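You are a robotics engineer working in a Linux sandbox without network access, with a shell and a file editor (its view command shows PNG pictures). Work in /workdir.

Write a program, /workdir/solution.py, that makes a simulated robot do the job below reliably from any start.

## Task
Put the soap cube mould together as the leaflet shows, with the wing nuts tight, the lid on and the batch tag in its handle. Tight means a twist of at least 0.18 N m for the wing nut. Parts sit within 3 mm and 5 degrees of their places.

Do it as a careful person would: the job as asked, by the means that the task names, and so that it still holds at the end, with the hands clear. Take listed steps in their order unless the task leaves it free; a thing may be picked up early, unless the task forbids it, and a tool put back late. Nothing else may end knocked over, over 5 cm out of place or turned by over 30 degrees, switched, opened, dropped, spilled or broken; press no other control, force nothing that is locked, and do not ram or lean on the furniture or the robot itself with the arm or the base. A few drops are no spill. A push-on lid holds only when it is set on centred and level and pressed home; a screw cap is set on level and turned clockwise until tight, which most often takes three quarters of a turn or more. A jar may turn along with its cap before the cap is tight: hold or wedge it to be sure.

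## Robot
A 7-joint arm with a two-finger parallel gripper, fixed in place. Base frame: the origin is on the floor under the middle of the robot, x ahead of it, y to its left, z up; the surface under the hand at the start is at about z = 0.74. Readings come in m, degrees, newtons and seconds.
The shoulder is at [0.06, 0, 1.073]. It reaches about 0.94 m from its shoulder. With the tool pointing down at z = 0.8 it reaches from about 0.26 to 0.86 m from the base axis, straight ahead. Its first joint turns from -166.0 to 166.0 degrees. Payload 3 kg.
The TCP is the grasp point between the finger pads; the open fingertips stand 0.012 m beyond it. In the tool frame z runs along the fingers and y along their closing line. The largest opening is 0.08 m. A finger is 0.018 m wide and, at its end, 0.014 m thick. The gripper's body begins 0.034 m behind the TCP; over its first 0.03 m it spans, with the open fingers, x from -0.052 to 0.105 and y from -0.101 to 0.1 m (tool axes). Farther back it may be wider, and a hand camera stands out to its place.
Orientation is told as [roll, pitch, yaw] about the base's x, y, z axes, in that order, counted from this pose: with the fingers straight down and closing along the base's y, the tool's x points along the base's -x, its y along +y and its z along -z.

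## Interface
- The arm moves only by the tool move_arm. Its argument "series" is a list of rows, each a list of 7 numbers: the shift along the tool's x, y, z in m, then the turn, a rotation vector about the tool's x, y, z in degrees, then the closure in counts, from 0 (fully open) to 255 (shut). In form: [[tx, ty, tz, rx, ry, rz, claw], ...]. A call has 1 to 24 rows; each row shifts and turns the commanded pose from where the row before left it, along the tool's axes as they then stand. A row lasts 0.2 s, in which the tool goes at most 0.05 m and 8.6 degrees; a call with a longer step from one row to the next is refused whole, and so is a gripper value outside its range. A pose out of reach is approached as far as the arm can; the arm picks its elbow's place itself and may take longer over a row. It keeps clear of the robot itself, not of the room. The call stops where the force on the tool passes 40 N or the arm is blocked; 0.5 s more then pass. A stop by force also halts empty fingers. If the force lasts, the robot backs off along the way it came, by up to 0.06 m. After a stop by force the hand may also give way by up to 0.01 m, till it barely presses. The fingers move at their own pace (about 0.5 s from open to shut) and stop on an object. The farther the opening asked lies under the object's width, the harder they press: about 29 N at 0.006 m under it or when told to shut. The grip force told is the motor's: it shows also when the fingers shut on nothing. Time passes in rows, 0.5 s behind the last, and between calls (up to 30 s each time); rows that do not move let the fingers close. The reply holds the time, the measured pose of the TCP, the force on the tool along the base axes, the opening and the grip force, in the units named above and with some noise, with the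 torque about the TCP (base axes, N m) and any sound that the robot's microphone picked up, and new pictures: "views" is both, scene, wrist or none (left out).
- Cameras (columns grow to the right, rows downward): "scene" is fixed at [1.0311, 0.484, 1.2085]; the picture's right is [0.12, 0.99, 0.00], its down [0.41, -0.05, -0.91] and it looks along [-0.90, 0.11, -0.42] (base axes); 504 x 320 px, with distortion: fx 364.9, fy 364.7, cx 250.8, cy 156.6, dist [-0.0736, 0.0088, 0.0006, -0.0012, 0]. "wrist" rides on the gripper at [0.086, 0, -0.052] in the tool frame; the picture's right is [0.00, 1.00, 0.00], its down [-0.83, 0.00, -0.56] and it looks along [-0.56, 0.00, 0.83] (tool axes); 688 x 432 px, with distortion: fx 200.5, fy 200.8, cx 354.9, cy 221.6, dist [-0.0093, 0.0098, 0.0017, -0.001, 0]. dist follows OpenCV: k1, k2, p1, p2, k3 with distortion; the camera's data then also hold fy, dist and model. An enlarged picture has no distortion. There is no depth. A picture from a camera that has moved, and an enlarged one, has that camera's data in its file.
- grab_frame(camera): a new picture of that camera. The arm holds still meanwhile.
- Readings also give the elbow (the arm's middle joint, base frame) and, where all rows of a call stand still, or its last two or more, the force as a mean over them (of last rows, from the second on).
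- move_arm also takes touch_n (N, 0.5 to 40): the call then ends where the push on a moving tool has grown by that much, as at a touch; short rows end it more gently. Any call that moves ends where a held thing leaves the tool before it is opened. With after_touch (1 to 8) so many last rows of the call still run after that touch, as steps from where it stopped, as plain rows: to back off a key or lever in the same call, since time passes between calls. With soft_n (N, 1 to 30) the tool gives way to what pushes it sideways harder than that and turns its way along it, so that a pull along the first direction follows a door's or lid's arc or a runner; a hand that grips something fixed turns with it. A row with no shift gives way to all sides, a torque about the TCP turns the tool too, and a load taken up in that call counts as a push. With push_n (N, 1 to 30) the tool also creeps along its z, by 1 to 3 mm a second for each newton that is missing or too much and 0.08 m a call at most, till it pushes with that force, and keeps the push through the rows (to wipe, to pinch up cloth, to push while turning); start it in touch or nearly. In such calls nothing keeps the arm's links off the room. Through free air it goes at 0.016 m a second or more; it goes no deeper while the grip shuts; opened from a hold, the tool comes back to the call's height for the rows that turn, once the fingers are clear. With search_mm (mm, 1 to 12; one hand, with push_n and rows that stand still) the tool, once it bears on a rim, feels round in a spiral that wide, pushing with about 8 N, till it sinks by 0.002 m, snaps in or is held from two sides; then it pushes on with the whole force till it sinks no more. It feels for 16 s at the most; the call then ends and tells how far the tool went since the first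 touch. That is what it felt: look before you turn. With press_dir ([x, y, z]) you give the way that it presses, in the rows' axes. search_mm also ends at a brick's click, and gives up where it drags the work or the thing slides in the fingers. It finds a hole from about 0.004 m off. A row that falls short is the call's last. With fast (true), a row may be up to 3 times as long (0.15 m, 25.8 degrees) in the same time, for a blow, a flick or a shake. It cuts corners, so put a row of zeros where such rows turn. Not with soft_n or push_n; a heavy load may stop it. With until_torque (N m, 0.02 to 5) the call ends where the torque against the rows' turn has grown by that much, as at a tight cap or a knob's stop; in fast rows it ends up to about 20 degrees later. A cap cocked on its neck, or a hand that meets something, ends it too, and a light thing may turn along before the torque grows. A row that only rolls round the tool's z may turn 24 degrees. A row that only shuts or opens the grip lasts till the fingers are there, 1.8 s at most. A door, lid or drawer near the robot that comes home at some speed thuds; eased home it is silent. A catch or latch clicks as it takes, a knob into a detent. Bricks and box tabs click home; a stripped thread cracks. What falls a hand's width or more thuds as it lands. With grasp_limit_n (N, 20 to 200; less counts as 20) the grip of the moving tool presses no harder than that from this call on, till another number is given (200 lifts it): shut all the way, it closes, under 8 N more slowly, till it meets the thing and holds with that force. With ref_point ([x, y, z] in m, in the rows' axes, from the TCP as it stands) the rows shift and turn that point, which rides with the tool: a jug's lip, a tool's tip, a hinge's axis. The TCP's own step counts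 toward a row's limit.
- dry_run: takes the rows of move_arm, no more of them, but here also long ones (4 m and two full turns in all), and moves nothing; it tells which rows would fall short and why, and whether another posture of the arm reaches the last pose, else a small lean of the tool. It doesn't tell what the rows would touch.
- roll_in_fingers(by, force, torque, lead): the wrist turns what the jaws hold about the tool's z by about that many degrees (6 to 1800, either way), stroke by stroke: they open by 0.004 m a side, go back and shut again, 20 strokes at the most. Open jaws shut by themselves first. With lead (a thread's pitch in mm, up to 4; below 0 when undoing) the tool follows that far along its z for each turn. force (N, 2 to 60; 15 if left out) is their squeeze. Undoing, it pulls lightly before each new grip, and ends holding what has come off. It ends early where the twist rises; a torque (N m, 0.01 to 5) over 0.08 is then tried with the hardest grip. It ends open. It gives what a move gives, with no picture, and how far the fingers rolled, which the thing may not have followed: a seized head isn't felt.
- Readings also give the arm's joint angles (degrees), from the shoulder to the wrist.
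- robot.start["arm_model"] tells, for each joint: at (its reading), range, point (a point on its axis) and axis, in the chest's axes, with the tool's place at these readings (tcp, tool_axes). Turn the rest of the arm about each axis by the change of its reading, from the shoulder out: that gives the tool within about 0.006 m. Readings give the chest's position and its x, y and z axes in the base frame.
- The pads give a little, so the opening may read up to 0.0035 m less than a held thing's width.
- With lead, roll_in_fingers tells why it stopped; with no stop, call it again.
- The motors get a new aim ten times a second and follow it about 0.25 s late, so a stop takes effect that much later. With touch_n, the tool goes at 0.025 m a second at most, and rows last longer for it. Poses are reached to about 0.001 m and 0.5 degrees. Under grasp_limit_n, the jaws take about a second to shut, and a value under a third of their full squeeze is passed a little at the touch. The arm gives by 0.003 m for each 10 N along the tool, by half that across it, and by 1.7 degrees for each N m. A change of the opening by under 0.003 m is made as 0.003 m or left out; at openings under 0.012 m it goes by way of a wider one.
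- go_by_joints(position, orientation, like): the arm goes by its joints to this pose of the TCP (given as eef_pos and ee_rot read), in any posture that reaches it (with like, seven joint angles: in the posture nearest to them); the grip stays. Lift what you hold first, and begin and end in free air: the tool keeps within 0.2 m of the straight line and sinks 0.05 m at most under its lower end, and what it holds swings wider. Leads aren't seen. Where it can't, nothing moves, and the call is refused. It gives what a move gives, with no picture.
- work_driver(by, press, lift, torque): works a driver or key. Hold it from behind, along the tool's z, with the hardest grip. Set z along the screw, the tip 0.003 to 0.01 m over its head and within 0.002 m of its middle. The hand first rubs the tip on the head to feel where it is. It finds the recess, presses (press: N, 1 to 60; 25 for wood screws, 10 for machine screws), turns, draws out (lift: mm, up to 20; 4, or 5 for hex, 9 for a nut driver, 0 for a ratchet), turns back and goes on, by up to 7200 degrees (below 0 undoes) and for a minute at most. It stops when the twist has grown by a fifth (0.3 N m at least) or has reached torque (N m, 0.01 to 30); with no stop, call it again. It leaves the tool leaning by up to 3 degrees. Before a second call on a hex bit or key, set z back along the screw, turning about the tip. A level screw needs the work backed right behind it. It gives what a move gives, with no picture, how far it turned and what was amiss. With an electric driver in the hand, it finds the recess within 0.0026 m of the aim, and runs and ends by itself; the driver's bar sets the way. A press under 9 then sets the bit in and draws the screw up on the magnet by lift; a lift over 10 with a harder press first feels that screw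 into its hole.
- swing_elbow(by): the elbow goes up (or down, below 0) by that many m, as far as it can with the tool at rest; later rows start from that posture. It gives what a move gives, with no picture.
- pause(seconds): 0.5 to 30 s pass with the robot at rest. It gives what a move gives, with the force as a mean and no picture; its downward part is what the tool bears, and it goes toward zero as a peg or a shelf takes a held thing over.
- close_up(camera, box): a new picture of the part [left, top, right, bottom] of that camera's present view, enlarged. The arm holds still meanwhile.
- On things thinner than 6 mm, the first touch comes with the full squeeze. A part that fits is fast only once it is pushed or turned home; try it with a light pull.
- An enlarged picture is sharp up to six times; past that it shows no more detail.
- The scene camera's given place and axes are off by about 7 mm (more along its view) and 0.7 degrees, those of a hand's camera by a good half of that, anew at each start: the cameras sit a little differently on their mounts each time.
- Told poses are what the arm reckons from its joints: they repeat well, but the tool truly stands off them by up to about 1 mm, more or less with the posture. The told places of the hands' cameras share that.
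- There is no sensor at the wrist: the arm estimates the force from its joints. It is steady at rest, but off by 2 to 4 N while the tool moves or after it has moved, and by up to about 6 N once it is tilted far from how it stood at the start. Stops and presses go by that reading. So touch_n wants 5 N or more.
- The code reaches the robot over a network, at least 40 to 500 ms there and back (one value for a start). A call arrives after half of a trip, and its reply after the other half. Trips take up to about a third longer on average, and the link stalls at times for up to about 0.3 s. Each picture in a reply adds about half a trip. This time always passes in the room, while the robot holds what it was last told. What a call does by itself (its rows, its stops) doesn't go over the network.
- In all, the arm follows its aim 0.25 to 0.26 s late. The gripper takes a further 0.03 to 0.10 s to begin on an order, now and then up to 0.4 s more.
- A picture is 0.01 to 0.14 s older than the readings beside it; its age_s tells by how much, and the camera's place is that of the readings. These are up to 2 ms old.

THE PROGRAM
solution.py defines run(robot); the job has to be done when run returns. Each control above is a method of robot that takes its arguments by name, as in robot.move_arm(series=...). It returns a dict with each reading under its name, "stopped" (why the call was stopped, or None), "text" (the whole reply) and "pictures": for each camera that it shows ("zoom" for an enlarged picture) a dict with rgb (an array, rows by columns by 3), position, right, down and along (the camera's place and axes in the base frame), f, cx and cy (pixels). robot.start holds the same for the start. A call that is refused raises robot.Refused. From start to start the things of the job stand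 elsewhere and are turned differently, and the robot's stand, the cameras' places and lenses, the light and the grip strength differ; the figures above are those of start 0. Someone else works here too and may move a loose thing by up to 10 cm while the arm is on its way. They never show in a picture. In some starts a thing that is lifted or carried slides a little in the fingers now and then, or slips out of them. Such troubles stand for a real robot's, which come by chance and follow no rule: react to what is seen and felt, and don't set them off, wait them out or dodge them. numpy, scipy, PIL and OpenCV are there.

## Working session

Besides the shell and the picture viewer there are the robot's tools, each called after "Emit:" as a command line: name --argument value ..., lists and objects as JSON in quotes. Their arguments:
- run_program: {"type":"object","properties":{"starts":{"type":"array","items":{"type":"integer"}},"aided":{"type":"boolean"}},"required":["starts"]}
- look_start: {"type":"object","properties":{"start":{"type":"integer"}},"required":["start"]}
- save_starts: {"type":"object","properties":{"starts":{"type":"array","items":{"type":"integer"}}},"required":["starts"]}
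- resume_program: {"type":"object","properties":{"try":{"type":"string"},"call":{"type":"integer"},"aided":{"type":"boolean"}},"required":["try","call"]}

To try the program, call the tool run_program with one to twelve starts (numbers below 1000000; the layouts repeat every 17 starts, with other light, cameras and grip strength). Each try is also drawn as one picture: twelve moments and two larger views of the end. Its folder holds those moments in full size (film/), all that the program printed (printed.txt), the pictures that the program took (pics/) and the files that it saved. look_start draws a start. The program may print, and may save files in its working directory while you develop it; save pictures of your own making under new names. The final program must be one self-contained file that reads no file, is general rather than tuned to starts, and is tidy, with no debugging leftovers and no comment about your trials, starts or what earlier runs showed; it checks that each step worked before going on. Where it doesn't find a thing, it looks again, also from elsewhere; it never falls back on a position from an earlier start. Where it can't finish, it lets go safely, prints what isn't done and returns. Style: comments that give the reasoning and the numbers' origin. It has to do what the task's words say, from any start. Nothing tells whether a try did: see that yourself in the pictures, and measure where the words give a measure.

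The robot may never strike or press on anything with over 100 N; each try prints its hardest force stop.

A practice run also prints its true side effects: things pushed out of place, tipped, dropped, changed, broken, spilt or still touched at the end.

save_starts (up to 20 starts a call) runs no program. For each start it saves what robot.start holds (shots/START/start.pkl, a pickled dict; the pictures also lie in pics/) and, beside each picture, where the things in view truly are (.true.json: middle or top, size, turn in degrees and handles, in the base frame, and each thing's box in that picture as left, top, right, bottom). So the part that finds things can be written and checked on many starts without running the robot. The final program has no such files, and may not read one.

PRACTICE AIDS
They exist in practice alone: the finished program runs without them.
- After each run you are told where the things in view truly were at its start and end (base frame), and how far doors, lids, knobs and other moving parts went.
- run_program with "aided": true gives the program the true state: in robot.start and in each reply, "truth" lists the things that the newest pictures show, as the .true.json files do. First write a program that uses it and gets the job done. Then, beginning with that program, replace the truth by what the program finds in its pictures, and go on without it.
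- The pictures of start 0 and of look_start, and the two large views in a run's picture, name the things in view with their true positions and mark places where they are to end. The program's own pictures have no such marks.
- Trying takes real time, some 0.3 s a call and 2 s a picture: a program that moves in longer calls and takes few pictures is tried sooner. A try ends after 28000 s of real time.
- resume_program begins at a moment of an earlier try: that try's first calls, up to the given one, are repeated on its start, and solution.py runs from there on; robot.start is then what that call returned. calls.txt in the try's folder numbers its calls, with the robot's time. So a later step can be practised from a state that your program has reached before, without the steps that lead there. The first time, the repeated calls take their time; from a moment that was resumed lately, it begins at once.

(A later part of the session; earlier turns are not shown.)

Emit:
run_program --starts '[11]' --aided true

```text
start 11: the program crashed; ended at 0 s after 2 calls; force stops 0; side effects: none; picture: runs/003_start11/film.png
truly, at the start (base frame, m): cube mould base middle [0.2, 0.614, 0.793], turned 0.0 degrees; long mould wall middle [-0.079, 0.507, 0.774], turned 0.0 degrees; short mould wall middle [0.555, 0.552, 0.774], turned -90.0 degrees; long divider middle [0.494, 0.697, 0.771], turned 0.0 degrees; clamp bar middle [0.201, 0.479, 0.762], turned 90.0 degrees; long mould wall middle [-0.079, 0.452, 0.774], turned -180.0 degrees; short mould wall middle [0.601, 0.553, 0.774], turned 90.0 degrees; long divider middle [0.495, 0.655, 0.771], turned 0.0 degrees; clamp bar middle [0.202, 0.417, 0.762], turned 90.0 degrees; short divider middle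 [0.386, 0.551, 0.771], turned 90.0 degrees; short divider middle [0.427, 0.551, 0.771], turned 90.0 degrees; short divider middle [0.468, 0.552, 0.771], turned 90.0 degrees; short divider middle [0.509, 0.552, 0.771], turned 90.0 degrees; mould lid middle [-0.112, 0.677, 0.767], turned -92.0 degrees; batch tag middle [0.572, 0.437, 0.774], turned 0.0 degrees; wing nut middle [0.337, 0.44, 0.758], turned 90.0 degrees
truly, at the end (base frame, m): cube mould base middle [0.2, 0.614, 0.793], turned 0.0 degrees; long mould wall middle [-0.079, 0.507, 0.774], turned 0.0 degrees; short mould wall middle [0.555, 0.552, 0.774], turned -90.0 degrees; long divider middle [0.494, 0.697, 0.771], turned 0.0 degrees; clamp bar middle [0.201, 0.479, 0.762], turned 90.0 degrees; long mould wall middle [-0.079, 0.452, 0.774], turned -180.0 degrees; short mould wall middle [0.601, 0.553, 0.774], turned 90.0 degrees; long divider middle [0.495, 0.655, 0.771], turned 0.0 degrees; clamp bar middle [0.202, 0.417, 0.762], turned 90.0 degrees; short divider middle [0.386, 0.551, 0.771], turned 90.0 degrees; short divider middle [0.427, 0.551, 0.771], turned 90.0 degrees; short divider middle [0.468, 0.552, 0.771], turned 90.0 degrees; short divider middle [0.509, 0.552, 0.771], turned 90.0 degrees; mould lid middle [-0.112, 0.677, 0.767], turned -92.0 degrees; batch tag middle [0.572, 0.437, 0.774], turned 0.0 degrees; wing nut middle [0.337, 0.44, 0.758], turned 90.0 degrees
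 'size': [0.207, 0.003, 0.044], 'yaw': 0.0, 'tilt': 0, 'foot_top_z': [0.749, 0.793]}, {'name': 'clamp bar', 'centre': [0.201, 0.479, 0.762], 'size': [0.036, 0.172, 0.01], 'yaw': 90.0, 'tilt': 0, 'foot_top_z': [0.757, 0.767]}, {'name': 'long mould wall', 'centre': [-0.079, 0.452, 0.774], 'size': [0.276, 0.02, 0.05], 'yaw': -180.0, 'tilt': 0, 'foot_top_z': [0.749, 0.799]}, {'name': 'short mould wall', 'centre': [0.601, 0.553, 0.774], 'size': [0.13, 0.012, 0.05], 'yaw': 90.0, 'tilt': 0, 'foot_top_z': [0.749, 0.799]}, {'name': 'long divider', 'centre': [0.495, 0.655, 0.771], 'size': [0.207, 0.003, 0.044], 'yaw': 0.0, 'tilt': 0, 'foot_top_z': [0.749, 0.793]}, {'name': 'clamp bar', 'centre': [0.202, 0.417, 0.762], 'size': [0.036, 0.172, 0.01], 'yaw': 90.0, 'tilt': 0, 'foot_top_z': [0.757, 0.767]}, {'name': 'short divider', 'centre': [0.386, 0.551, 0.771], 'size': [0.13, 0.003, 0.044], 'yaw': 90.0, 'tilt': 0, 'foot_top_z': [0.749, 0.793]}, {'name': 'short divider', 'centre': [0.427, 0.551, 0.771], 'size': [0.13, 0.003, 0.044], 'yaw': 90.0, 'tilt': 0, 'foot_top_z': [0.749, 0.793]}, {'name': 'short divider', 'centre': [0.468, 0.552, 0.771], 'size': [0.13, 0.003, 0.044], 'yaw': 90.0, 'tilt': 0, 'foot_top_z': [0.749, 0.793]}, {'name': 'short divider', 'centre': [0.509, 0.552, 0.771], 'size': [0.13, 0.003, 0.044], 'yaw': 90.0, 'tilt': 0, 'foot_top_z': [0.749, 0.793]}, {'name': 'mould lid', 'centre': [-0.112, 0.677, 0.767], 'size': [0.209, 0.16, 0.036], 'yaw': -92.0, 'tilt': 0, 'foot_top_z': [0.749, 0.785]}, {'name': 'batch tag', 'centre': [0.572, 0.437, 0.774], 'size': [0.074, 0.002, 0.05], 'yaw': 0.0, 'tilt': 0, 'foot_top_z': [0.749, 0.799]}, {'name': 'wing nut', 'centre': [0.337, 0.44, 0.758], 'size': [0.033, 0.017, 0.019], 'yaw': 90.0, 'tilt': 0, 'foot_top_z': [0.749, 0.768]}]
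1.92 times; it has an f, cx and cy of its own
{'position': array([0.9819, 0.1118, 1.2116]), 'right': array([0.52  , 0.8542, 0.    ]), 'down': array([ 0.3414, -0.2078, -0.9166]), 'along': array([-0.783 ,  0.4766, -0.3997]), 'f': 738.1, 'cx': -21.6, 'cy': 202.9, 'age_s': 0.098} (319, 504, 3)
Traceback (most recent call last):
  File "solution.py", line 9, in run
    print(r['pictures']['zoom']['rgb'].shape, r['t'])
                                              ~^^^^^
KeyError: 't'
```

```bash
cd /workdir; ls -R runs/003_start11; cat runs/003_start11/calls.txt; tail -n 12 runs/003_start11/printed.txt | cut -c1-400
cat > solution.py <<'EOF'
import numpy as np
from PIL import Image
def run(robot):
    for b in ([320,70,400,121],[385,75,465,126],[410,90,490,141],[305,105,385,156],[375,112,455,163],[400,125,480,176],[295,140,375,191],[355,150,445,207]):
        r=robot.close_up(camera='scene', box=b)
        print(r['text'], list(r))
EOF
```

```text
runs/003_start11:
calls.txt
film
film.png
pics
printed.txt
solution.py

runs/003_start11/film:
00_0s.png
01_0s.png
02_0s.png
03_0s.png
04_0s.png
05_0s.png
06_0s.png
07_0s.png
08_0s.png
09_0s.png
10_0s.png
11_0s.png

runs/003_start11/pics:
000_scene.json
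000_scene.png
000_wrist.json
000_wrist.png
001_zoom.json
001_zoom.png
002_zoom.json
002_zoom.png
1 0.1 s close_up
2 0.2 s close_up
[{'name': 'cube mould base', 'centre': [0.2, 0.614, 0.793], 'size': [0.29, 0.18, 0.088], 'yaw': 0.0, 'tilt': 0, 'foot_top_z': [0.749, 0.837]}, {'name': 'long mould wall', 'centre': [-0.079, 0.507, 0.774], 'size': [0.276, 0.02, 0.05], 'yaw': 0.0, 'tilt': 0, 'foot_top_z': [0.749, 0.799]}, {'name': 'short mould wall', 'centre': [0.555, 0.552, 0.774], 'size': [0.13, 0.012, 0.05], 'yaw': -90.0, 'tilt':
1.92 times; it has an f, cx and cy of its own
{'position': array([0.9819, 0.1118, 1.2116]), 'right': array([0.52  , 0.8542, 0.    ]), 'down': array([ 0.3414, -0.2078, -0.9166]), 'along': array([-0.783 ,  0.4766, -0.3997]), 'f': 738.1, 'cx': -21.6, 'cy': 202.9, 'age_s': 0.098} (319, 504, 3)
Traceback (most recent call last):
  File "solution.py", line 9, in run
    print(r['pictures']['zoom']['rgb'].shape, r['t'])
                                              ~^^^^^
KeyError: 't'
```

Emit:
run_program --starts '[11]'

```text
start 11: the program ran to its end; ended at 1 s after 8 calls; force stops 0; side effects: none; picture: runs/004_start11/film.png
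truly, at the start (base frame, m): cube mould base middle [0.2, 0.614, 0.793], turned 0.0 degrees; long mould wall middle [-0.079, 0.507, 0.774], turned 0.0 degrees; short mould wall middle [0.555, 0.552, 0.774], turned -90.0 degrees; long divider middle [0.494, 0.697, 0.771], turned 0.0 degrees; clamp bar middle [0.201, 0.479, 0.762], turned 90.0 degrees; long mould wall middle [-0.079, 0.452, 0.774], turned -180.0 degrees; short mould wall middle [0.601, 0.553, 0.774], turned 90.0 degrees; long divider middle [0.495, 0.655, 0.771], turned 0.0 degrees; clamp bar middle [0.202, 0.417, 0.762], turned 90.0 degrees; short divider middle [0.386, 0.551, 0.771], turned 90.0 degrees; short divider middle [0.427, 0.551, 0.771], turned 90.0 degrees; short divider middle [0.468, 0.552, 0.771], turned 90.0 degrees; short divider middle [0.509, 0.552, 0.771], turned 90.0 degrees; mould lid middle [-0.112, 0.677, 0.767], turned -92.0 degrees; batch tag middle [0.572, 0.437, 0.774], turned 0.0 degrees; wing nut middle [0.337, 0.44, 0.758], turned 90.0 degrees
truly, at the end (base frame, m): cube mould base middle [0.2, 0.614, 0.793], turned 0.0 degrees; long mould wall middle [-0.079, 0.507, 0.774], turned 0.0 degrees; short mould wall middle [0.555, 0.552, 0.774], turned -90.0 degrees; long divider middle [0.494, 0.697, 0.771], turned 0.0 degrees; clamp bar middle [0.201, 0.479, 0.762], turned 90.0 degrees; long mould wall middle [-0.079, 0.452, 0.774], turned -180.0 degrees; short mould wall middle [0.601, 0.553, 0.774], turned 90.0 degrees; long divider middle [0.495, 0.655, 0.771], turned 0.0 degrees; clamp bar middle [0.202, 0.417, 0.762], turned 90.0 degrees; short divider middle [0.386, 0.551, 0.771], turned 90.0 degrees; short divider middle [0.427, 0.551, 0.771], turned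 90.0 degrees; short divider middle [0.468, 0.552, 0.771], turned 90.0 degrees; short divider middle [0.509, 0.552, 0.771], turned 90.0 degrees; mould lid middle [-0.112, 0.677, 0.767], turned -92.0 degrees; batch tag middle [0.572, 0.437, 0.774], turned 0.0 degrees; wing nut middle [0.337, 0.44, 0.758], turned 90.0 degrees
6.09 times; it has an f, cx and cy of its own ['stopped', 'text', '6.09 times; it has an f, cx and cy of its own', 'pictures']
5.93 times; it has an f, cx and cy of its own ['stopped', 'text', '5.93 times; it has an f, cx and cy of its own', 'pictures']
5.86 times; it has an f, cx and cy of its own ['stopped', 'text', '5.86 times; it has an f, cx and cy of its own', 'pictures']
6.18 times; it has an f, cx and cy of its own ['stopped', 'text', '6.18 times; it has an f, cx and cy of its own', 'pictures']
6.00 times; it has an f, cx and cy of its own ['stopped', 'text', '6.00 times; it has an f, cx and cy of its own', 'pictures']
5.92 times; it has an f, cx and cy of its own ['stopped', 'text', '5.92 times; it has an f, cx and cy of its own', 'pictures']
6.20 times; it has an f, cx and cy of its own ['stopped', 'text', '6.20 times; it has an f, cx and cy of its own', 'pictures']
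5.38 times; it has an f, cx and cy of its own ['stopped', 'text', '5.38 times; it has an f, cx and cy of its own', 'pictures']
```

```bash
cd /workdir; cat > mont.py <<'EOF'
import sys
from PIL import Image
def mont(files,out,cols=3,scale=1):
    ims=[Image.open(f).convert('RGB') for f in files]
    w=max(i.width for i in ims);h=max(i.height for i in ims)
    rows=(len(ims)+cols-1)//cols
    W=Image.new('RGB',(w*cols,h*rows))
    for k,i in enumerate(ims): W.paste(i,((k%cols)*w,(k//cols)*h))
    if scale!=1: W=W.resize((int(W.width*scale),int(W.height*scale)),Image.LANCZOS)
    W.save(out)
if __name__=='__main__':
    mont(sys.argv[4:],sys.argv[1],int(sys.argv[2]),float(sys.argv[3]))
EOF
python3 mont.py m1.png 3 1.2 runs/004_start11/pics/*zoom.png
```

```text
(no output)
```

View /workdir/m1.png

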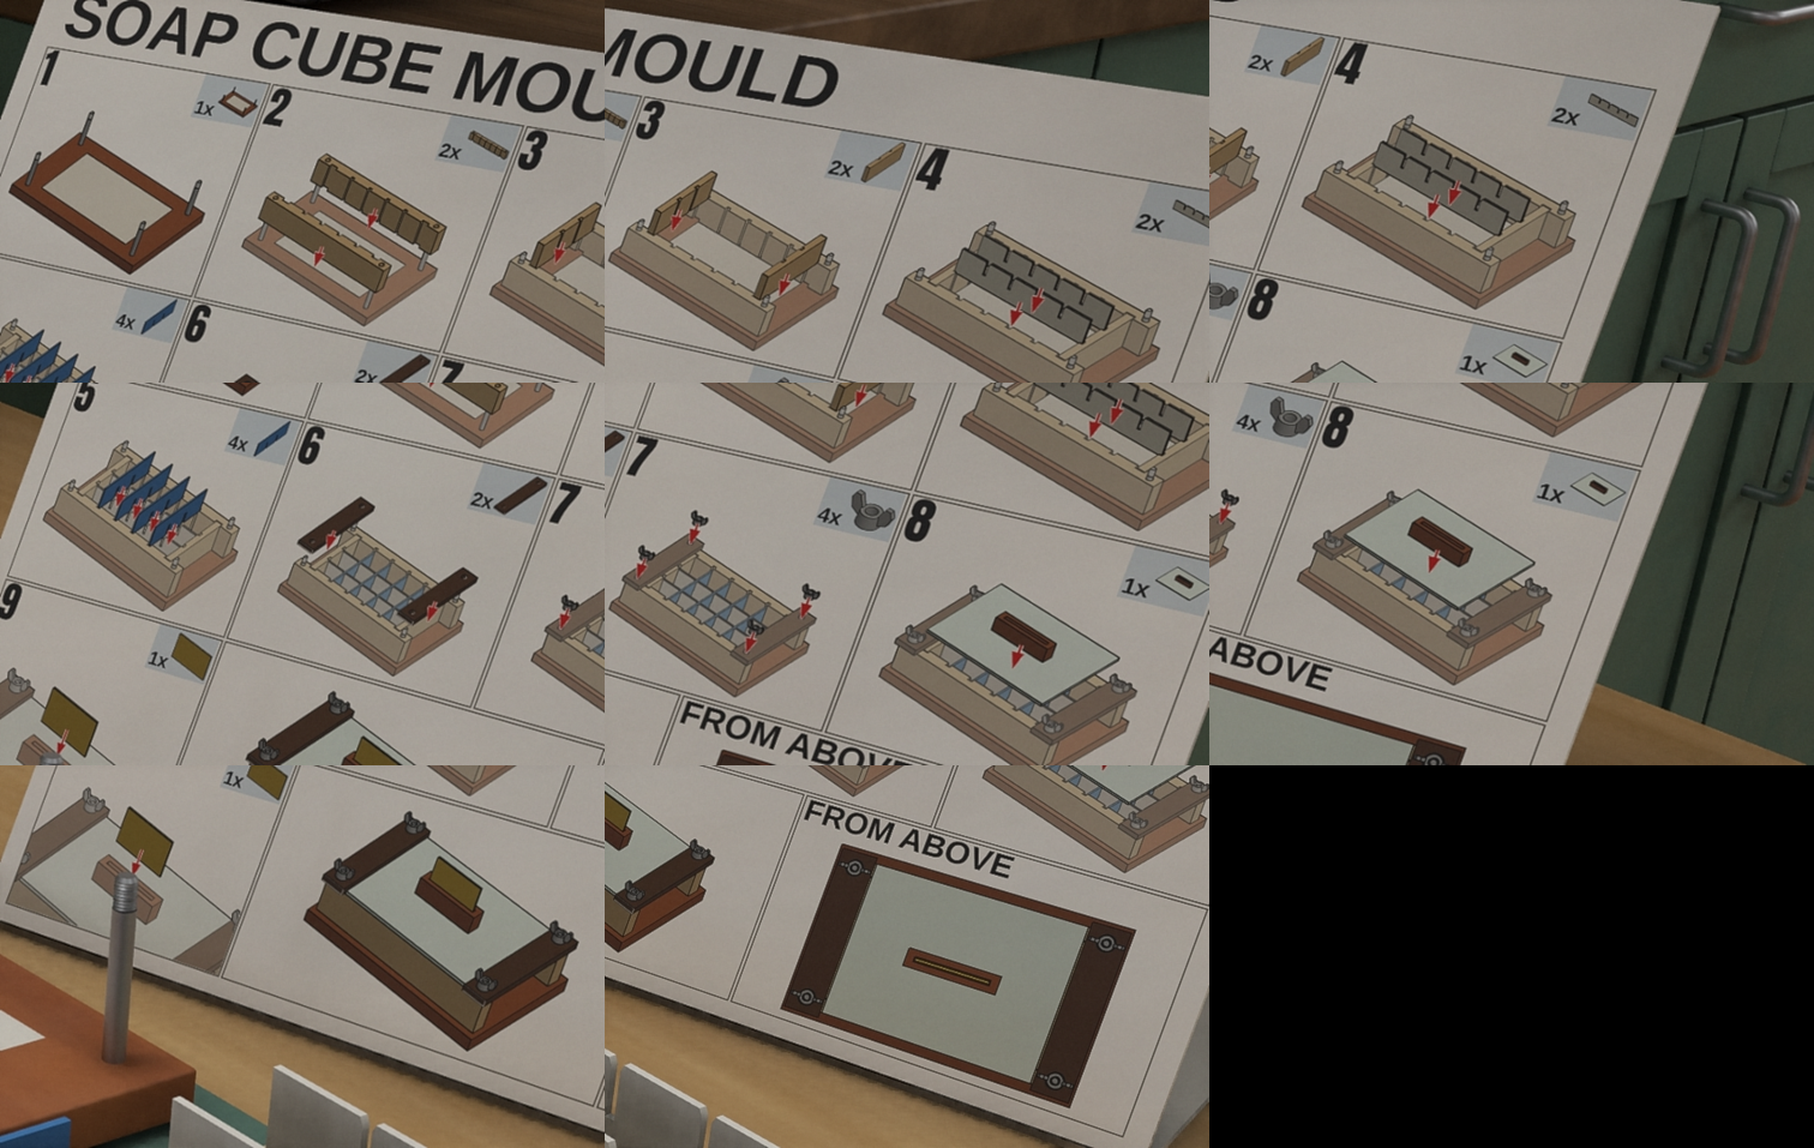

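```bash
mkdir -p /workdir/dev; cd /workdir; cat > dev/lib0.py <<'EOF'
import numpy as np, pickle, cv2
from scipy.spatial.transform import Rotation as Rot
R0=np.diag([-1.,1,-1])
def rpy(r): return Rot.from_euler('xyz',r,degrees=True).as_matrix()@R0
def Rz(a): return Rot.from_euler('z',a,degrees=True).as_matrix()
class A:
    def __init__(s,robot):
        s.r=robot; s.last=robot.start; s.claw=0; s.shots=[]; s.sync()
    def sync(s):
        s.p=np.array(s.last['eef_pos']); s.R=rpy(s.last['ee_rot'])
    def go(s,p,R,step=0.04,turn=8,**k):
        p=np.array(p,float)
        rv=Rot.from_matrix(s.R.T@R).as_rotvec(degrees=True)
        n=int(max(1,np.ceil(np.linalg.norm(p-s.p)/step),np.ceil(np.linalg.norm(rv)/turn)))
        rows=[];Rc=s.R.copy();d=(p-s.p)/n;dR=Rot.from_rotvec(rv/n,degrees=True).as_matrix()
        for i in range(n):
            rows.append([*(Rc.T@d),*(rv/n),s.claw]);Rc=Rc@dR
        for i in range(0,n,24):
            s.last=s.r.move_arm(series=[[float(x) for x in r] for r in rows[i:i+24]],**k)
            if s.last['stopped']: print('STOP',s.last['text']); break
        s.sync()
        print('go',np.round(p,4),'err mm',np.round((s.p-p)*1000,2),np.round(Rot.from_matrix(s.R@R.T).as_rotvec(degrees=True),2),s.last['t'],s.last['wrist_force'],s.last['joint angles'])
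    def shot(s,name,box=None,cam='wrist'):
        r=s.r.grab_frame(camera=cam) if box is None else s.r.close_up(camera=cam,box=[float(b) for b in box])
        pic=list(r['pictures'].values())[0]
        s.shots.append(dict(name=name,pic=pic,pos=s.last['eef_pos'],rot=s.last['ee_rot'],box=box,cam=cam))
        return pic
    def zoom_at(s,name,P,z):
        c=s.p+s.R@np.array([.086,0,-.052]);v=s.R.T@(np.array(P)-c)
        x=v[1];y=v@[-.8269,0,-.5624];w=v@[-.5624,0,.8269]
        u=354.9+200.5*x/w;vv=221.6+200.5*y/w
        hw,hh=344/z,216/z
        u=np.clip(u,hw,688-hw);vv=np.clip(vv,hh,432-hh)
        return s.shot(name,[u-hw,vv-hh,u+hw,vv+hh])
    def aim(s,P,yaw,dist,tilt=0):
        R=Rz(yaw)@Rot.from_euler('y',tilt,degrees=True).as_matrix()@R0
        c=np.array(P)-dist*(R@np.array([-.5624,0,.8269]))
        s.go(c-R@np.array([.086,0,-.052]),R)
    def save(s): pickle.dump(s.shots,open('shots.pkl','wb'))
EOF
cat dev/lib0.py - > solution.py <<'EOF'
def run(robot):
    a=A(robot)
    print(robot.start['text'])
    B=np.array([0.165,0.67,0.765])
    for yaw in (0,90,180):
        a.aim(B,yaw,0.28); print(a.last['text']); a.shot(f'base{yaw}'); a.zoom_at(f'base{yaw}z',B,2.2)
    W=np.array([-0.115,0.54,0.78])
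    a.aim(W,180,0.24); a.zoom_at('lw180',W,2)
    a.aim(W,270,0.24); a.zoom_at('lw270',W,2); a.zoom_at('lw270a',W+[.1,.025,0],5); a.zoom_at('lw270b',W+[-.1,.025,0],5)
    a.aim(W,90,0.24); a.zoom_at('lw90',W,2); a.zoom_at('lw90a',W+[.1,-.025,0],5); a.zoom_at('lw90b',W+[-.1,-.025,0],5)
    L=np.array([-0.167,0.719,0.77])
    a.aim(L,108,0.24,-15); a.zoom_at('lid',L,2.2); a.zoom_at('lid',L,5)
    a.aim(L,198,0.24,-15); a.zoom_at('lid',L,2.2); a.zoom_at('lid',L,5)
    a.aim(L,108,0.24,20); a.zoom_at('lid',L,2.2); a.zoom_at('lid',L,5)
    C=np.array([0.165,0.504,0.765])
    a.aim(C,90,0.26); a.zoom_at('bar',C,3)
    a.aim(C,0,0.26,-10); a.zoom_at('bar',C,4)
    S=np.array([0.46,0.64,0.775])
    a.aim(S,0,0.26); a.zoom_at('div',S,2); a.zoom_at('sd',[.36,.605,.775],4);a.zoom_at('sw',[.54,.605,.775],5)
    a.aim(S,90,0.26); a.zoom_at('div',S,2); a.zoom_at('ld',[.46,.72,.775],4); a.zoom_at('tag',[.535,.49,.775],4)
    a.aim(S,180,0.26); a.zoom_at('div',S,2); a.zoom_at('sw',[.54,.605,.775],4)
    N=np.array([0.452,0.469,0.758])
    a.aim(N,180,0.26); a.aim(N,166,0.19); a.zoom_at('nut',N,6)
    a.aim(N,76,0.19); a.zoom_at('nut',N,6)
    a.aim(N,76,0.19,-20); a.zoom_at('nut',N,6)
    a.aim(N,76,0.19,30); a.zoom_at('nut',N,6)
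    a.save()
EOF
```

```text
(no output)
```

Emit:
run_program --starts '[0]' --aided true

```text
start 0: the program ran to its end; ended at 52 s after 52 calls; force stops 0; side effects: none; picture: runs/005_start0/film.png
truly, at the start (base frame, m): cube mould base middle [0.165, 0.67, 0.793], turned 0.0 degrees; long mould wall middle [-0.115, 0.565, 0.774], turned 0.0 degrees; short mould wall middle [0.52, 0.605, 0.774], turned -90.0 degrees; long divider middle [0.46, 0.75, 0.771], turned 0.0 degrees; clamp bar middle [0.165, 0.535, 0.762], turned 90.0 degrees; long mould wall middle [-0.115, 0.51, 0.774], turned 180.0 degrees; short mould wall middle [0.565, 0.605, 0.774], turned 90.0 degrees; long divider middle [0.46, 0.708, 0.771], turned 0.0 degrees; clamp bar middle [0.165, 0.473, 0.762], turned 90.0 degrees; short divider middle [0.35, 0.605, 0.771], turned 90.0 degrees; short divider middle [0.391, 0.605, 0.771], turned 90.0 degrees; short divider middle [0.432, 0.605, 0.771], turned 90.0 degrees; short divider middle [0.473, 0.605, 0.771], turned 90.0 degrees; mould lid middle [-0.167, 0.719, 0.767], turned 18.0 degrees; batch tag middle [0.535, 0.49, 0.774], turned 0.0 degrees; wing nut middle [0.452, 0.469, 0.758], turned 166.0 degrees
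truly, at the end (base frame, m): cube mould base middle [0.165, 0.67, 0.793], turned 0.0 degrees; long mould wall middle [-0.115, 0.565, 0.774], turned 0.0 degrees; short mould wall middle [0.52, 0.605, 0.774], turned -90.0 degrees; long divider middle [0.46, 0.75, 0.771], turned 0.0 degrees; clamp bar middle [0.165, 0.535, 0.762], turned 90.0 degrees; long mould wall middle [-0.115, 0.51, 0.774], turned 180.0 degrees; short mould wall middle [0.565, 0.605, 0.774], turned 90.0 degrees; long divider middle [0.46, 0.708, 0.771], turned 0.0 degrees; clamp bar middle [0.165, 0.473, 0.762], turned 90.0 degrees; short divider middle [0.35, 0.605, 0.771], turned 90.0 degrees; short divider middle [0.391, 0.605, 0.771], turned 90.0 degrees; short divider middle [0.432, 0.605, 0.771], turned 90.0 degrees; short divider middle [0.473, 0.605, 0.771], turned 90.0 degrees; mould lid middle [-0.167, 0.719, 0.767], turned 18.0 degrees; batch tag middle [0.535, 0.49, 0.774], turned 0.0 degrees; wing nut middle [0.452, 0.469, 0.758], turned 166.0 degrees
 36.0, 28.6, 90.5, -19.6, 58.4, -93.7]
elbow: [0.1791, 0.217, 1.286]
joints allow a turn about the tool's z of: [230.0, -130.0]
chest position: [-0.0, 0.0, 1.0729]
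chest axes: [[1.0, 0.0, -0.0001], [0.0, 1.0, 0.0], [0.0001, 0.0, 1.0]]
go [-0.066   0.54    0.9265] err mm [-0.88 -0.4  -0.66] [ 0.2 -0.1 -0.2] 11.2 [0.2, 1.1, -1.2] [62.7, 16.4, 41.1, 125.4, -16.0, 42.9, -65.4]
go [-0.115   0.589   0.9265] err mm [ 0.4   0.42 -0.06] [-0.3 -0.1  0.1] 14.2 [1.0, 0.5, 0.0] [59.5, 32.6, 51.6, 110.4, -31.9, 52.9, -143.1]
go [-0.115   0.491   0.9265] err mm [ 0.7  48.48  0.24] [  0.   0. -88.] 18.0 [0.2, -0.6, 0.4] [37.0, 94.0, 99.5, 116.4, -89.4, 100.2, -208.9]
go [-0.1407  0.638   0.8988] err mm [ 24.77 -99.46  27.81] [ -14.22    9.96 -105.32] 19.1 [-2.0, -0.3, 1.5] [38.0, 98.7, 101.8, 116.5, -92.6, 104.4, -208.8]
go [-0.086   0.7453  0.8988] err mm [ 0.76  0.17 -0.19] [-0.03  0.1  -0.1 ] 24.1 [-1.8, 1.0, -0.4] [61.3, 81.8, 80.7, 61.1, -63.5, 82.6, -78.1]
go [-0.1683  0.7229  0.9244] err mm [20.36  2.53 -5.67] [ 4.72  8.58 21.7 ] 27.0 [0.9, -0.2, -0.7] [92.6, 78.6, 64.4, 24.9, -60.2, 102.8, -15.5]
go [0.165  0.4438 0.928 ] err mm [ 1.   -0.08  0.21] [ 0.3 -0.1 -0. ] 30.5 [0.4, 0.4, 0.6] [-14.7, 58.0, 93.6, 139.5, -65.8, 68.2, 31.2]
go [0.0774 0.504  0.9151] err mm [-0.79  1.1   0.04] [-0.2  -0.3  -0.04] 33.7 [-0.6, 0.6, -0.7] [23.4, 18.7, 67.1, 133.5, -39.4, 46.5, 118.9]
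go [0.3998 0.64   0.938 ] err mm [ 0.22  0.4  -0.99] [-0.1  0.1  0.3] 36.2 [-1.4, 0.1, -0.7] [28.7, 50.4, 48.0, 78.9, -38.2, 67.6, 80.5]
go [0.46   0.5798 0.938 ] err mm [ 0.5  -0.38  0.51] [ 0.   0.  -0.1] 39.5 [1.2, -1.7, -0.5] [12.2, 54.2, 60.9, 84.9, -49.0, 70.1, -9.9]
go [0.5202 0.64   0.938 ] err mm [-0.42 -0.5  -0.49] [ 0.   0.3 -0.1] 42.8 [0.3, -0.8, -0.1] [29.3, 70.9, 62.2, 47.5, -56.9, 84.1, -109.7]
go [0.5122 0.469  0.921 ] err mm [-0.92  0.2  -0.19] [ 0.1 -0.3 -0.1] 44.5 [-0.5, 0.0, -0.8] [-10.0, 57.7, 72.1, 99.6, -59.2, 69.6, -101.1]
go [0.4722 0.464  0.8631] err mm [ 0.16 -0.05  0.79] [-0.05 -0.19  0.1 ] 45.5 [0.8, 0.5, -1.0] [-9.2, 57.0, 67.0, 107.2, -61.5, 61.8, -82.3]
go [0.447  0.4488 0.8631] err mm [ 0.35  0.24 -0.31] [ 0.19 -0.05 -0.1 ] 48.6 [0.1, 0.3, -0.4] [-6.5, 44.9, 59.5, 114.7, -51.0, 51.4, 5.3]
go [0.4386 0.4151 0.8496] err mm [ 0.44 -0.4  -0.04] [-0.25  0.26  0.07] 49.9 [1.8, -0.4, -1.0] [-18.3, 42.7, 57.7, 129.7, -65.6, 22.0, 12.1]
go [0.4603 0.5025 0.8595] err mm [-1.04  0.13  0.34] [-0.03  0.28 -0.15] 52.2 [-0.2, 2.7, -0.4] [25.5, 59.9, 46.5, 71.1, -44.0, 96.4, -1.7]
```

```bash
cd /workdir; ls runs runs/005*; cat runs/005*/printed.txt | cut -c1-220
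```

```text
runs:
002_start1
003_start11
004_start11
005_start0

runs/005_start0:
calls.txt
film
film.png
pics
printed.txt
shots.pkl
solution.py
t: 0.0
eef_pos: [0.1502, 0.4441, 1.0718]
ee_rot: [0.0, 0.0, -0.1]
wrist_force: [0.0, 0.0, 0.0]
wrist_torque: [0.0, 0.0, 0.0]
gripper_width: 0.0799
gripper_force: 0.0
joint angles: [77.4, -16.1, 1.1, 136.2, 0.3, 60.0, 78.4]
elbow: [0.0572, -0.0079, 1.3989]
chest position: [-0.0001, 0.0, 1.0729]
chest axes: [[1.0, -0.0004, 0.0], [0.0004, 1.0, 0.0], [0.0, 0.0, 1.0]]
go [0.0935 0.67   0.9445] err mm [-0.73  0.5   0.17] [-0.2  0.  -0.1] 2.0 [0.3, -0.6, 0.1] [83.2, 28.9, 4.6, 97.1, -2.8, 54.3, 89.0]
t: 2.0
eef_pos: [0.0928, 0.6705, 0.9447]
ee_rot: [-0.2, 0.0, -0.1]
wrist_force: [0.3, -0.6, 0.1]
wrist_torque: [0.11, 0.1, 0.0]
gripper_width: 0.0799
gripper_force: 0.0
joint angles: [83.2, 28.9, 4.6, 97.1, -2.8, 54.3, 89.0]
elbow: [0.0801, 0.224, 1.3099]
joints allow a turn about the tool's z of: [40.0, -320.0]
chest position: [-0.0001, -0.0001, 1.0729]
chest axes: [[1.0, 0.0, 0.0], [0.0, 1.0, 0.0001], [0.0, -0.0001, 1.0]]
go [0.165  0.5985 0.9445] err mm [ 0.5   0.27 -0.33] [0.1 0.2 0.1] 5.3 [1.1, 0.5, 0.3] [62.6, 19.5, 18.4, 113.2, -7.8, 48.4, -4.9]
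t: 5.3
eef_pos: [0.1655, 0.5988, 0.9442]
ee_rot: [0.2, -0.1, 90.1]
wrist_force: [1.1, 0.5, 0.3]
wrist_torque: [0.04, -0.01, 0.02]
gripper_width: 0.0799
gripper_force: 0.0
joint angles: [62.6, 19.5, 18.4, 113.2, -7.8, 48.4, -4.9]
elbow: [0.119, 0.1708, 1.345]
joints allow a turn about the tool's z of: [130.0, -230.0]
chest position: [-0.0001, 0.0, 1.0729]
chest axes: [[1.0, 0.0, 0.0], [0.0, 1.0, 0.0], [0.0, 0.0, 1.0]]
go [0.2365 0.67   0.9445] err mm [0.53 0.3  0.07] [ 0.  -0.3  0.1] 8.6 [-2.1, -0.4, 0.8] [52.1, 36.0, 28.6, 90.5, -19.6, 58.4, -93.7]
t: 8.6
eef_pos: [0.237, 0.6703, 0.9446]
ee_rot: [0.0, 0.3, -179.9]
wrist_force: [-2.1, -0.4, 0.8]
wrist_torque: [0.02, -0.22, 0.03]
gripper_width: 0.0799
gripper_force: 0.0
joint angles: [52.1, 36.0, 28.6, 90.5, -19.6, 58.4, -93.7]
elbow: [0.1791, 0.217, 1.286]
joints allow a turn about the tool's z of: [230.0, -130.0]
chest position: [-0.0, 0.0, 1.0729]
chest axes: [[1.0, 0.0, -0.0001], [0.0, 1.0, 0.0], [0.0001, 0.0, 1.0]]
go [-0.066   0.54    0.9265] err mm [-0.88 -0.4  -0.66] [ 0.2 -0.1 -0.2] 11.2 [0.2, 1.1, -1.2] [62.7, 16.4, 41.1, 125.4, -16.0, 42.9, -65.4]
go [-0.115   0.589   0.9265] err mm [ 0.4   0.42 -0.06] [-0.3 -0.1  0.1] 14.2 [1.0, 0.5, 0.0] [59.5, 32.6, 51.6, 110.4, -31.9, 52.9, -143.1]
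go [-0.115   0.491   0.9265] err mm [ 0.7  48.48  0.24] [  0.   0. -88.] 18.0 [0.2, -0.6, 0.4] [37.0, 94.0, 99.5, 116.4, -89.4, 100.2, -208.9]
go [-0.1407  0.638   0.8988] err mm [ 24.77 -99.46  27.81] [ -14.22    9.96 -105.32] 19.1 [-2.0, -0.3, 1.5] [38.0, 98.7, 101.8, 116.5, -92.6, 104.4, -208.8]
go [-0.086   0.7453  0.8988] err mm [ 0.76  0.17 -0.19] [-0.03  0.1  -0.1 ] 24.1 [-1.8, 1.0, -0.4] [61.3, 81.8, 80.7, 61.1, -63.5, 82.6, -78.1]
go [-0.1683  0.7229  0.9244] err mm [20.36  2.53 -5.67] [ 4.72  8.58 21.7 ] 27.0 [0.9, -0.2, -0.7] [92.6, 78.6, 64.4, 24.9, -60.2, 102.8, -15.5]
go [0.165  0.4438 0.928 ] err mm [ 1.   -0.08  0.21] [ 0.3 -0.1 -0. ] 30.5 [0.4, 0.4, 0.6] [-14.7, 58.0, 93.6, 139.5, -65.8, 68.2, 31.2]
go [0.0774 0.504  0.9151] err mm [-0.79  1.1   0.04] [-0.2  -0.3  -0.04] 33.7 [-0.6, 0.6, -0.7] [23.4, 18.7, 67.1, 133.5, -39.4, 46.5, 118.9]
go [0.3998 0.64   0.938 ] err mm [ 0.22  0.4  -0.99] [-0.1  0.1  0.3] 36.2 [-1.4, 0.1, -0.7] [28.7, 50.4, 48.0, 78.9, -38.2, 67.6, 80.5]
go [0.46   0.5798 0.938 ] err mm [ 0.5  -0.38  0.51] [ 0.   0.  -0.1] 39.5 [1.2, -1.7, -0.5] [12.2, 54.2, 60.9, 84.9, -49.0, 70.1, -9.9]
go [0.5202 0.64   0.938 ] err mm [-0.42 -0.5  -0.49] [ 0.   0.3 -0.1] 42.8 [0.3, -0.8, -0.1] [29.3, 70.9, 62.2, 47.5, -56.9, 84.1, -109.7]
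go [0.5122 0.469  0.921 ] err mm [-0.92  0.2  -0.19] [ 0.1 -0.3 -0.1] 44.5 [-0.5, 0.0, -0.8] [-10.0, 57.7, 72.1, 99.6, -59.2, 69.6, -101.1]
go [0.4722 0.464  0.8631] err mm [ 0.16 -0.05  0.79] [-0.05 -0.19  0.1 ] 45.5 [0.8, 0.5, -1.0] [-9.2, 57.0, 67.0, 107.2, -61.5, 61.8, -82.3]
go [0.447  0.4488 0.8631] err mm [ 0.35  0.24 -0.31] [ 0.19 -0.05 -0.1 ] 48.6 [0.1, 0.3, -0.4] [-6.5, 44.9, 59.5, 114.7, -51.0, 51.4, 5.3]
go [0.4386 0.4151 0.8496] err mm [ 0.44 -0.4  -0.04] [-0.25  0.26  0.07] 49.9 [1.8, -0.4, -1.0] [-18.3, 42.7, 57.7, 129.7, -65.6, 22.0, 12.1]
go [0.4603 0.5025 0.8595] err mm [-1.04  0.13  0.34] [-0.03  0.28 -0.15] 52.2 [-0.2, 2.7, -0.4] [25.5, 59.9, 46.5, 71.1, -44.0, 96.4, -1.7]
```

```bash
cd /workdir; cat > dev/show.py <<'EOF'
import sys,pickle
from PIL import Image, ImageDraw
def show(pkl,idx,out='m1.png',cols=2,scale=1):
    S=pickle.load(open(pkl,'rb'))
    ims=[]
    for i in idx:
        im=Image.fromarray(S[i]['pic']['rgb']); ImageDraw.Draw(im).text((3,3),f"{i} {S[i]['name']}",fill=(255,255,0)); ims.append(im)
    w=max(i.width for i in ims);h=max(i.height for i in ims)
    rows=(len(ims)+cols-1)//cols
    W=Image.new('RGB',(w*cols,h*rows))
    for k,i in enumerate(ims): W.paste(i,((k%cols)*w,(k//cols)*h))
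    if scale!=1: W=W.resize((int(W.width*scale),int(W.height*scale)),Image.LANCZOS)
    W.save(out)
if __name__=='__main__':
    show(sys.argv[1],eval(sys.argv[2]),*(sys.argv[3:4]),*[int(a) for a in sys.argv[4:5]],*[float(a) for a in sys.argv[5:6]])
EOF
python3 dev/show.py runs/005_start0/shots.pkl "range(0,6)" m1.png 2;python3 dev/show.py runs/005_start0/shots.pkl "[6,7,8,9,15,16]" m2.png 2; python3 dev/show.py runs/005_start0/shots.pkl "[17,18,19,20,21,22]" m3.png 2; python3 dev/show.py runs/005_start0/shots.pkl "range(23,33)" m4.png 3 .9
```

```text
(no output)
```

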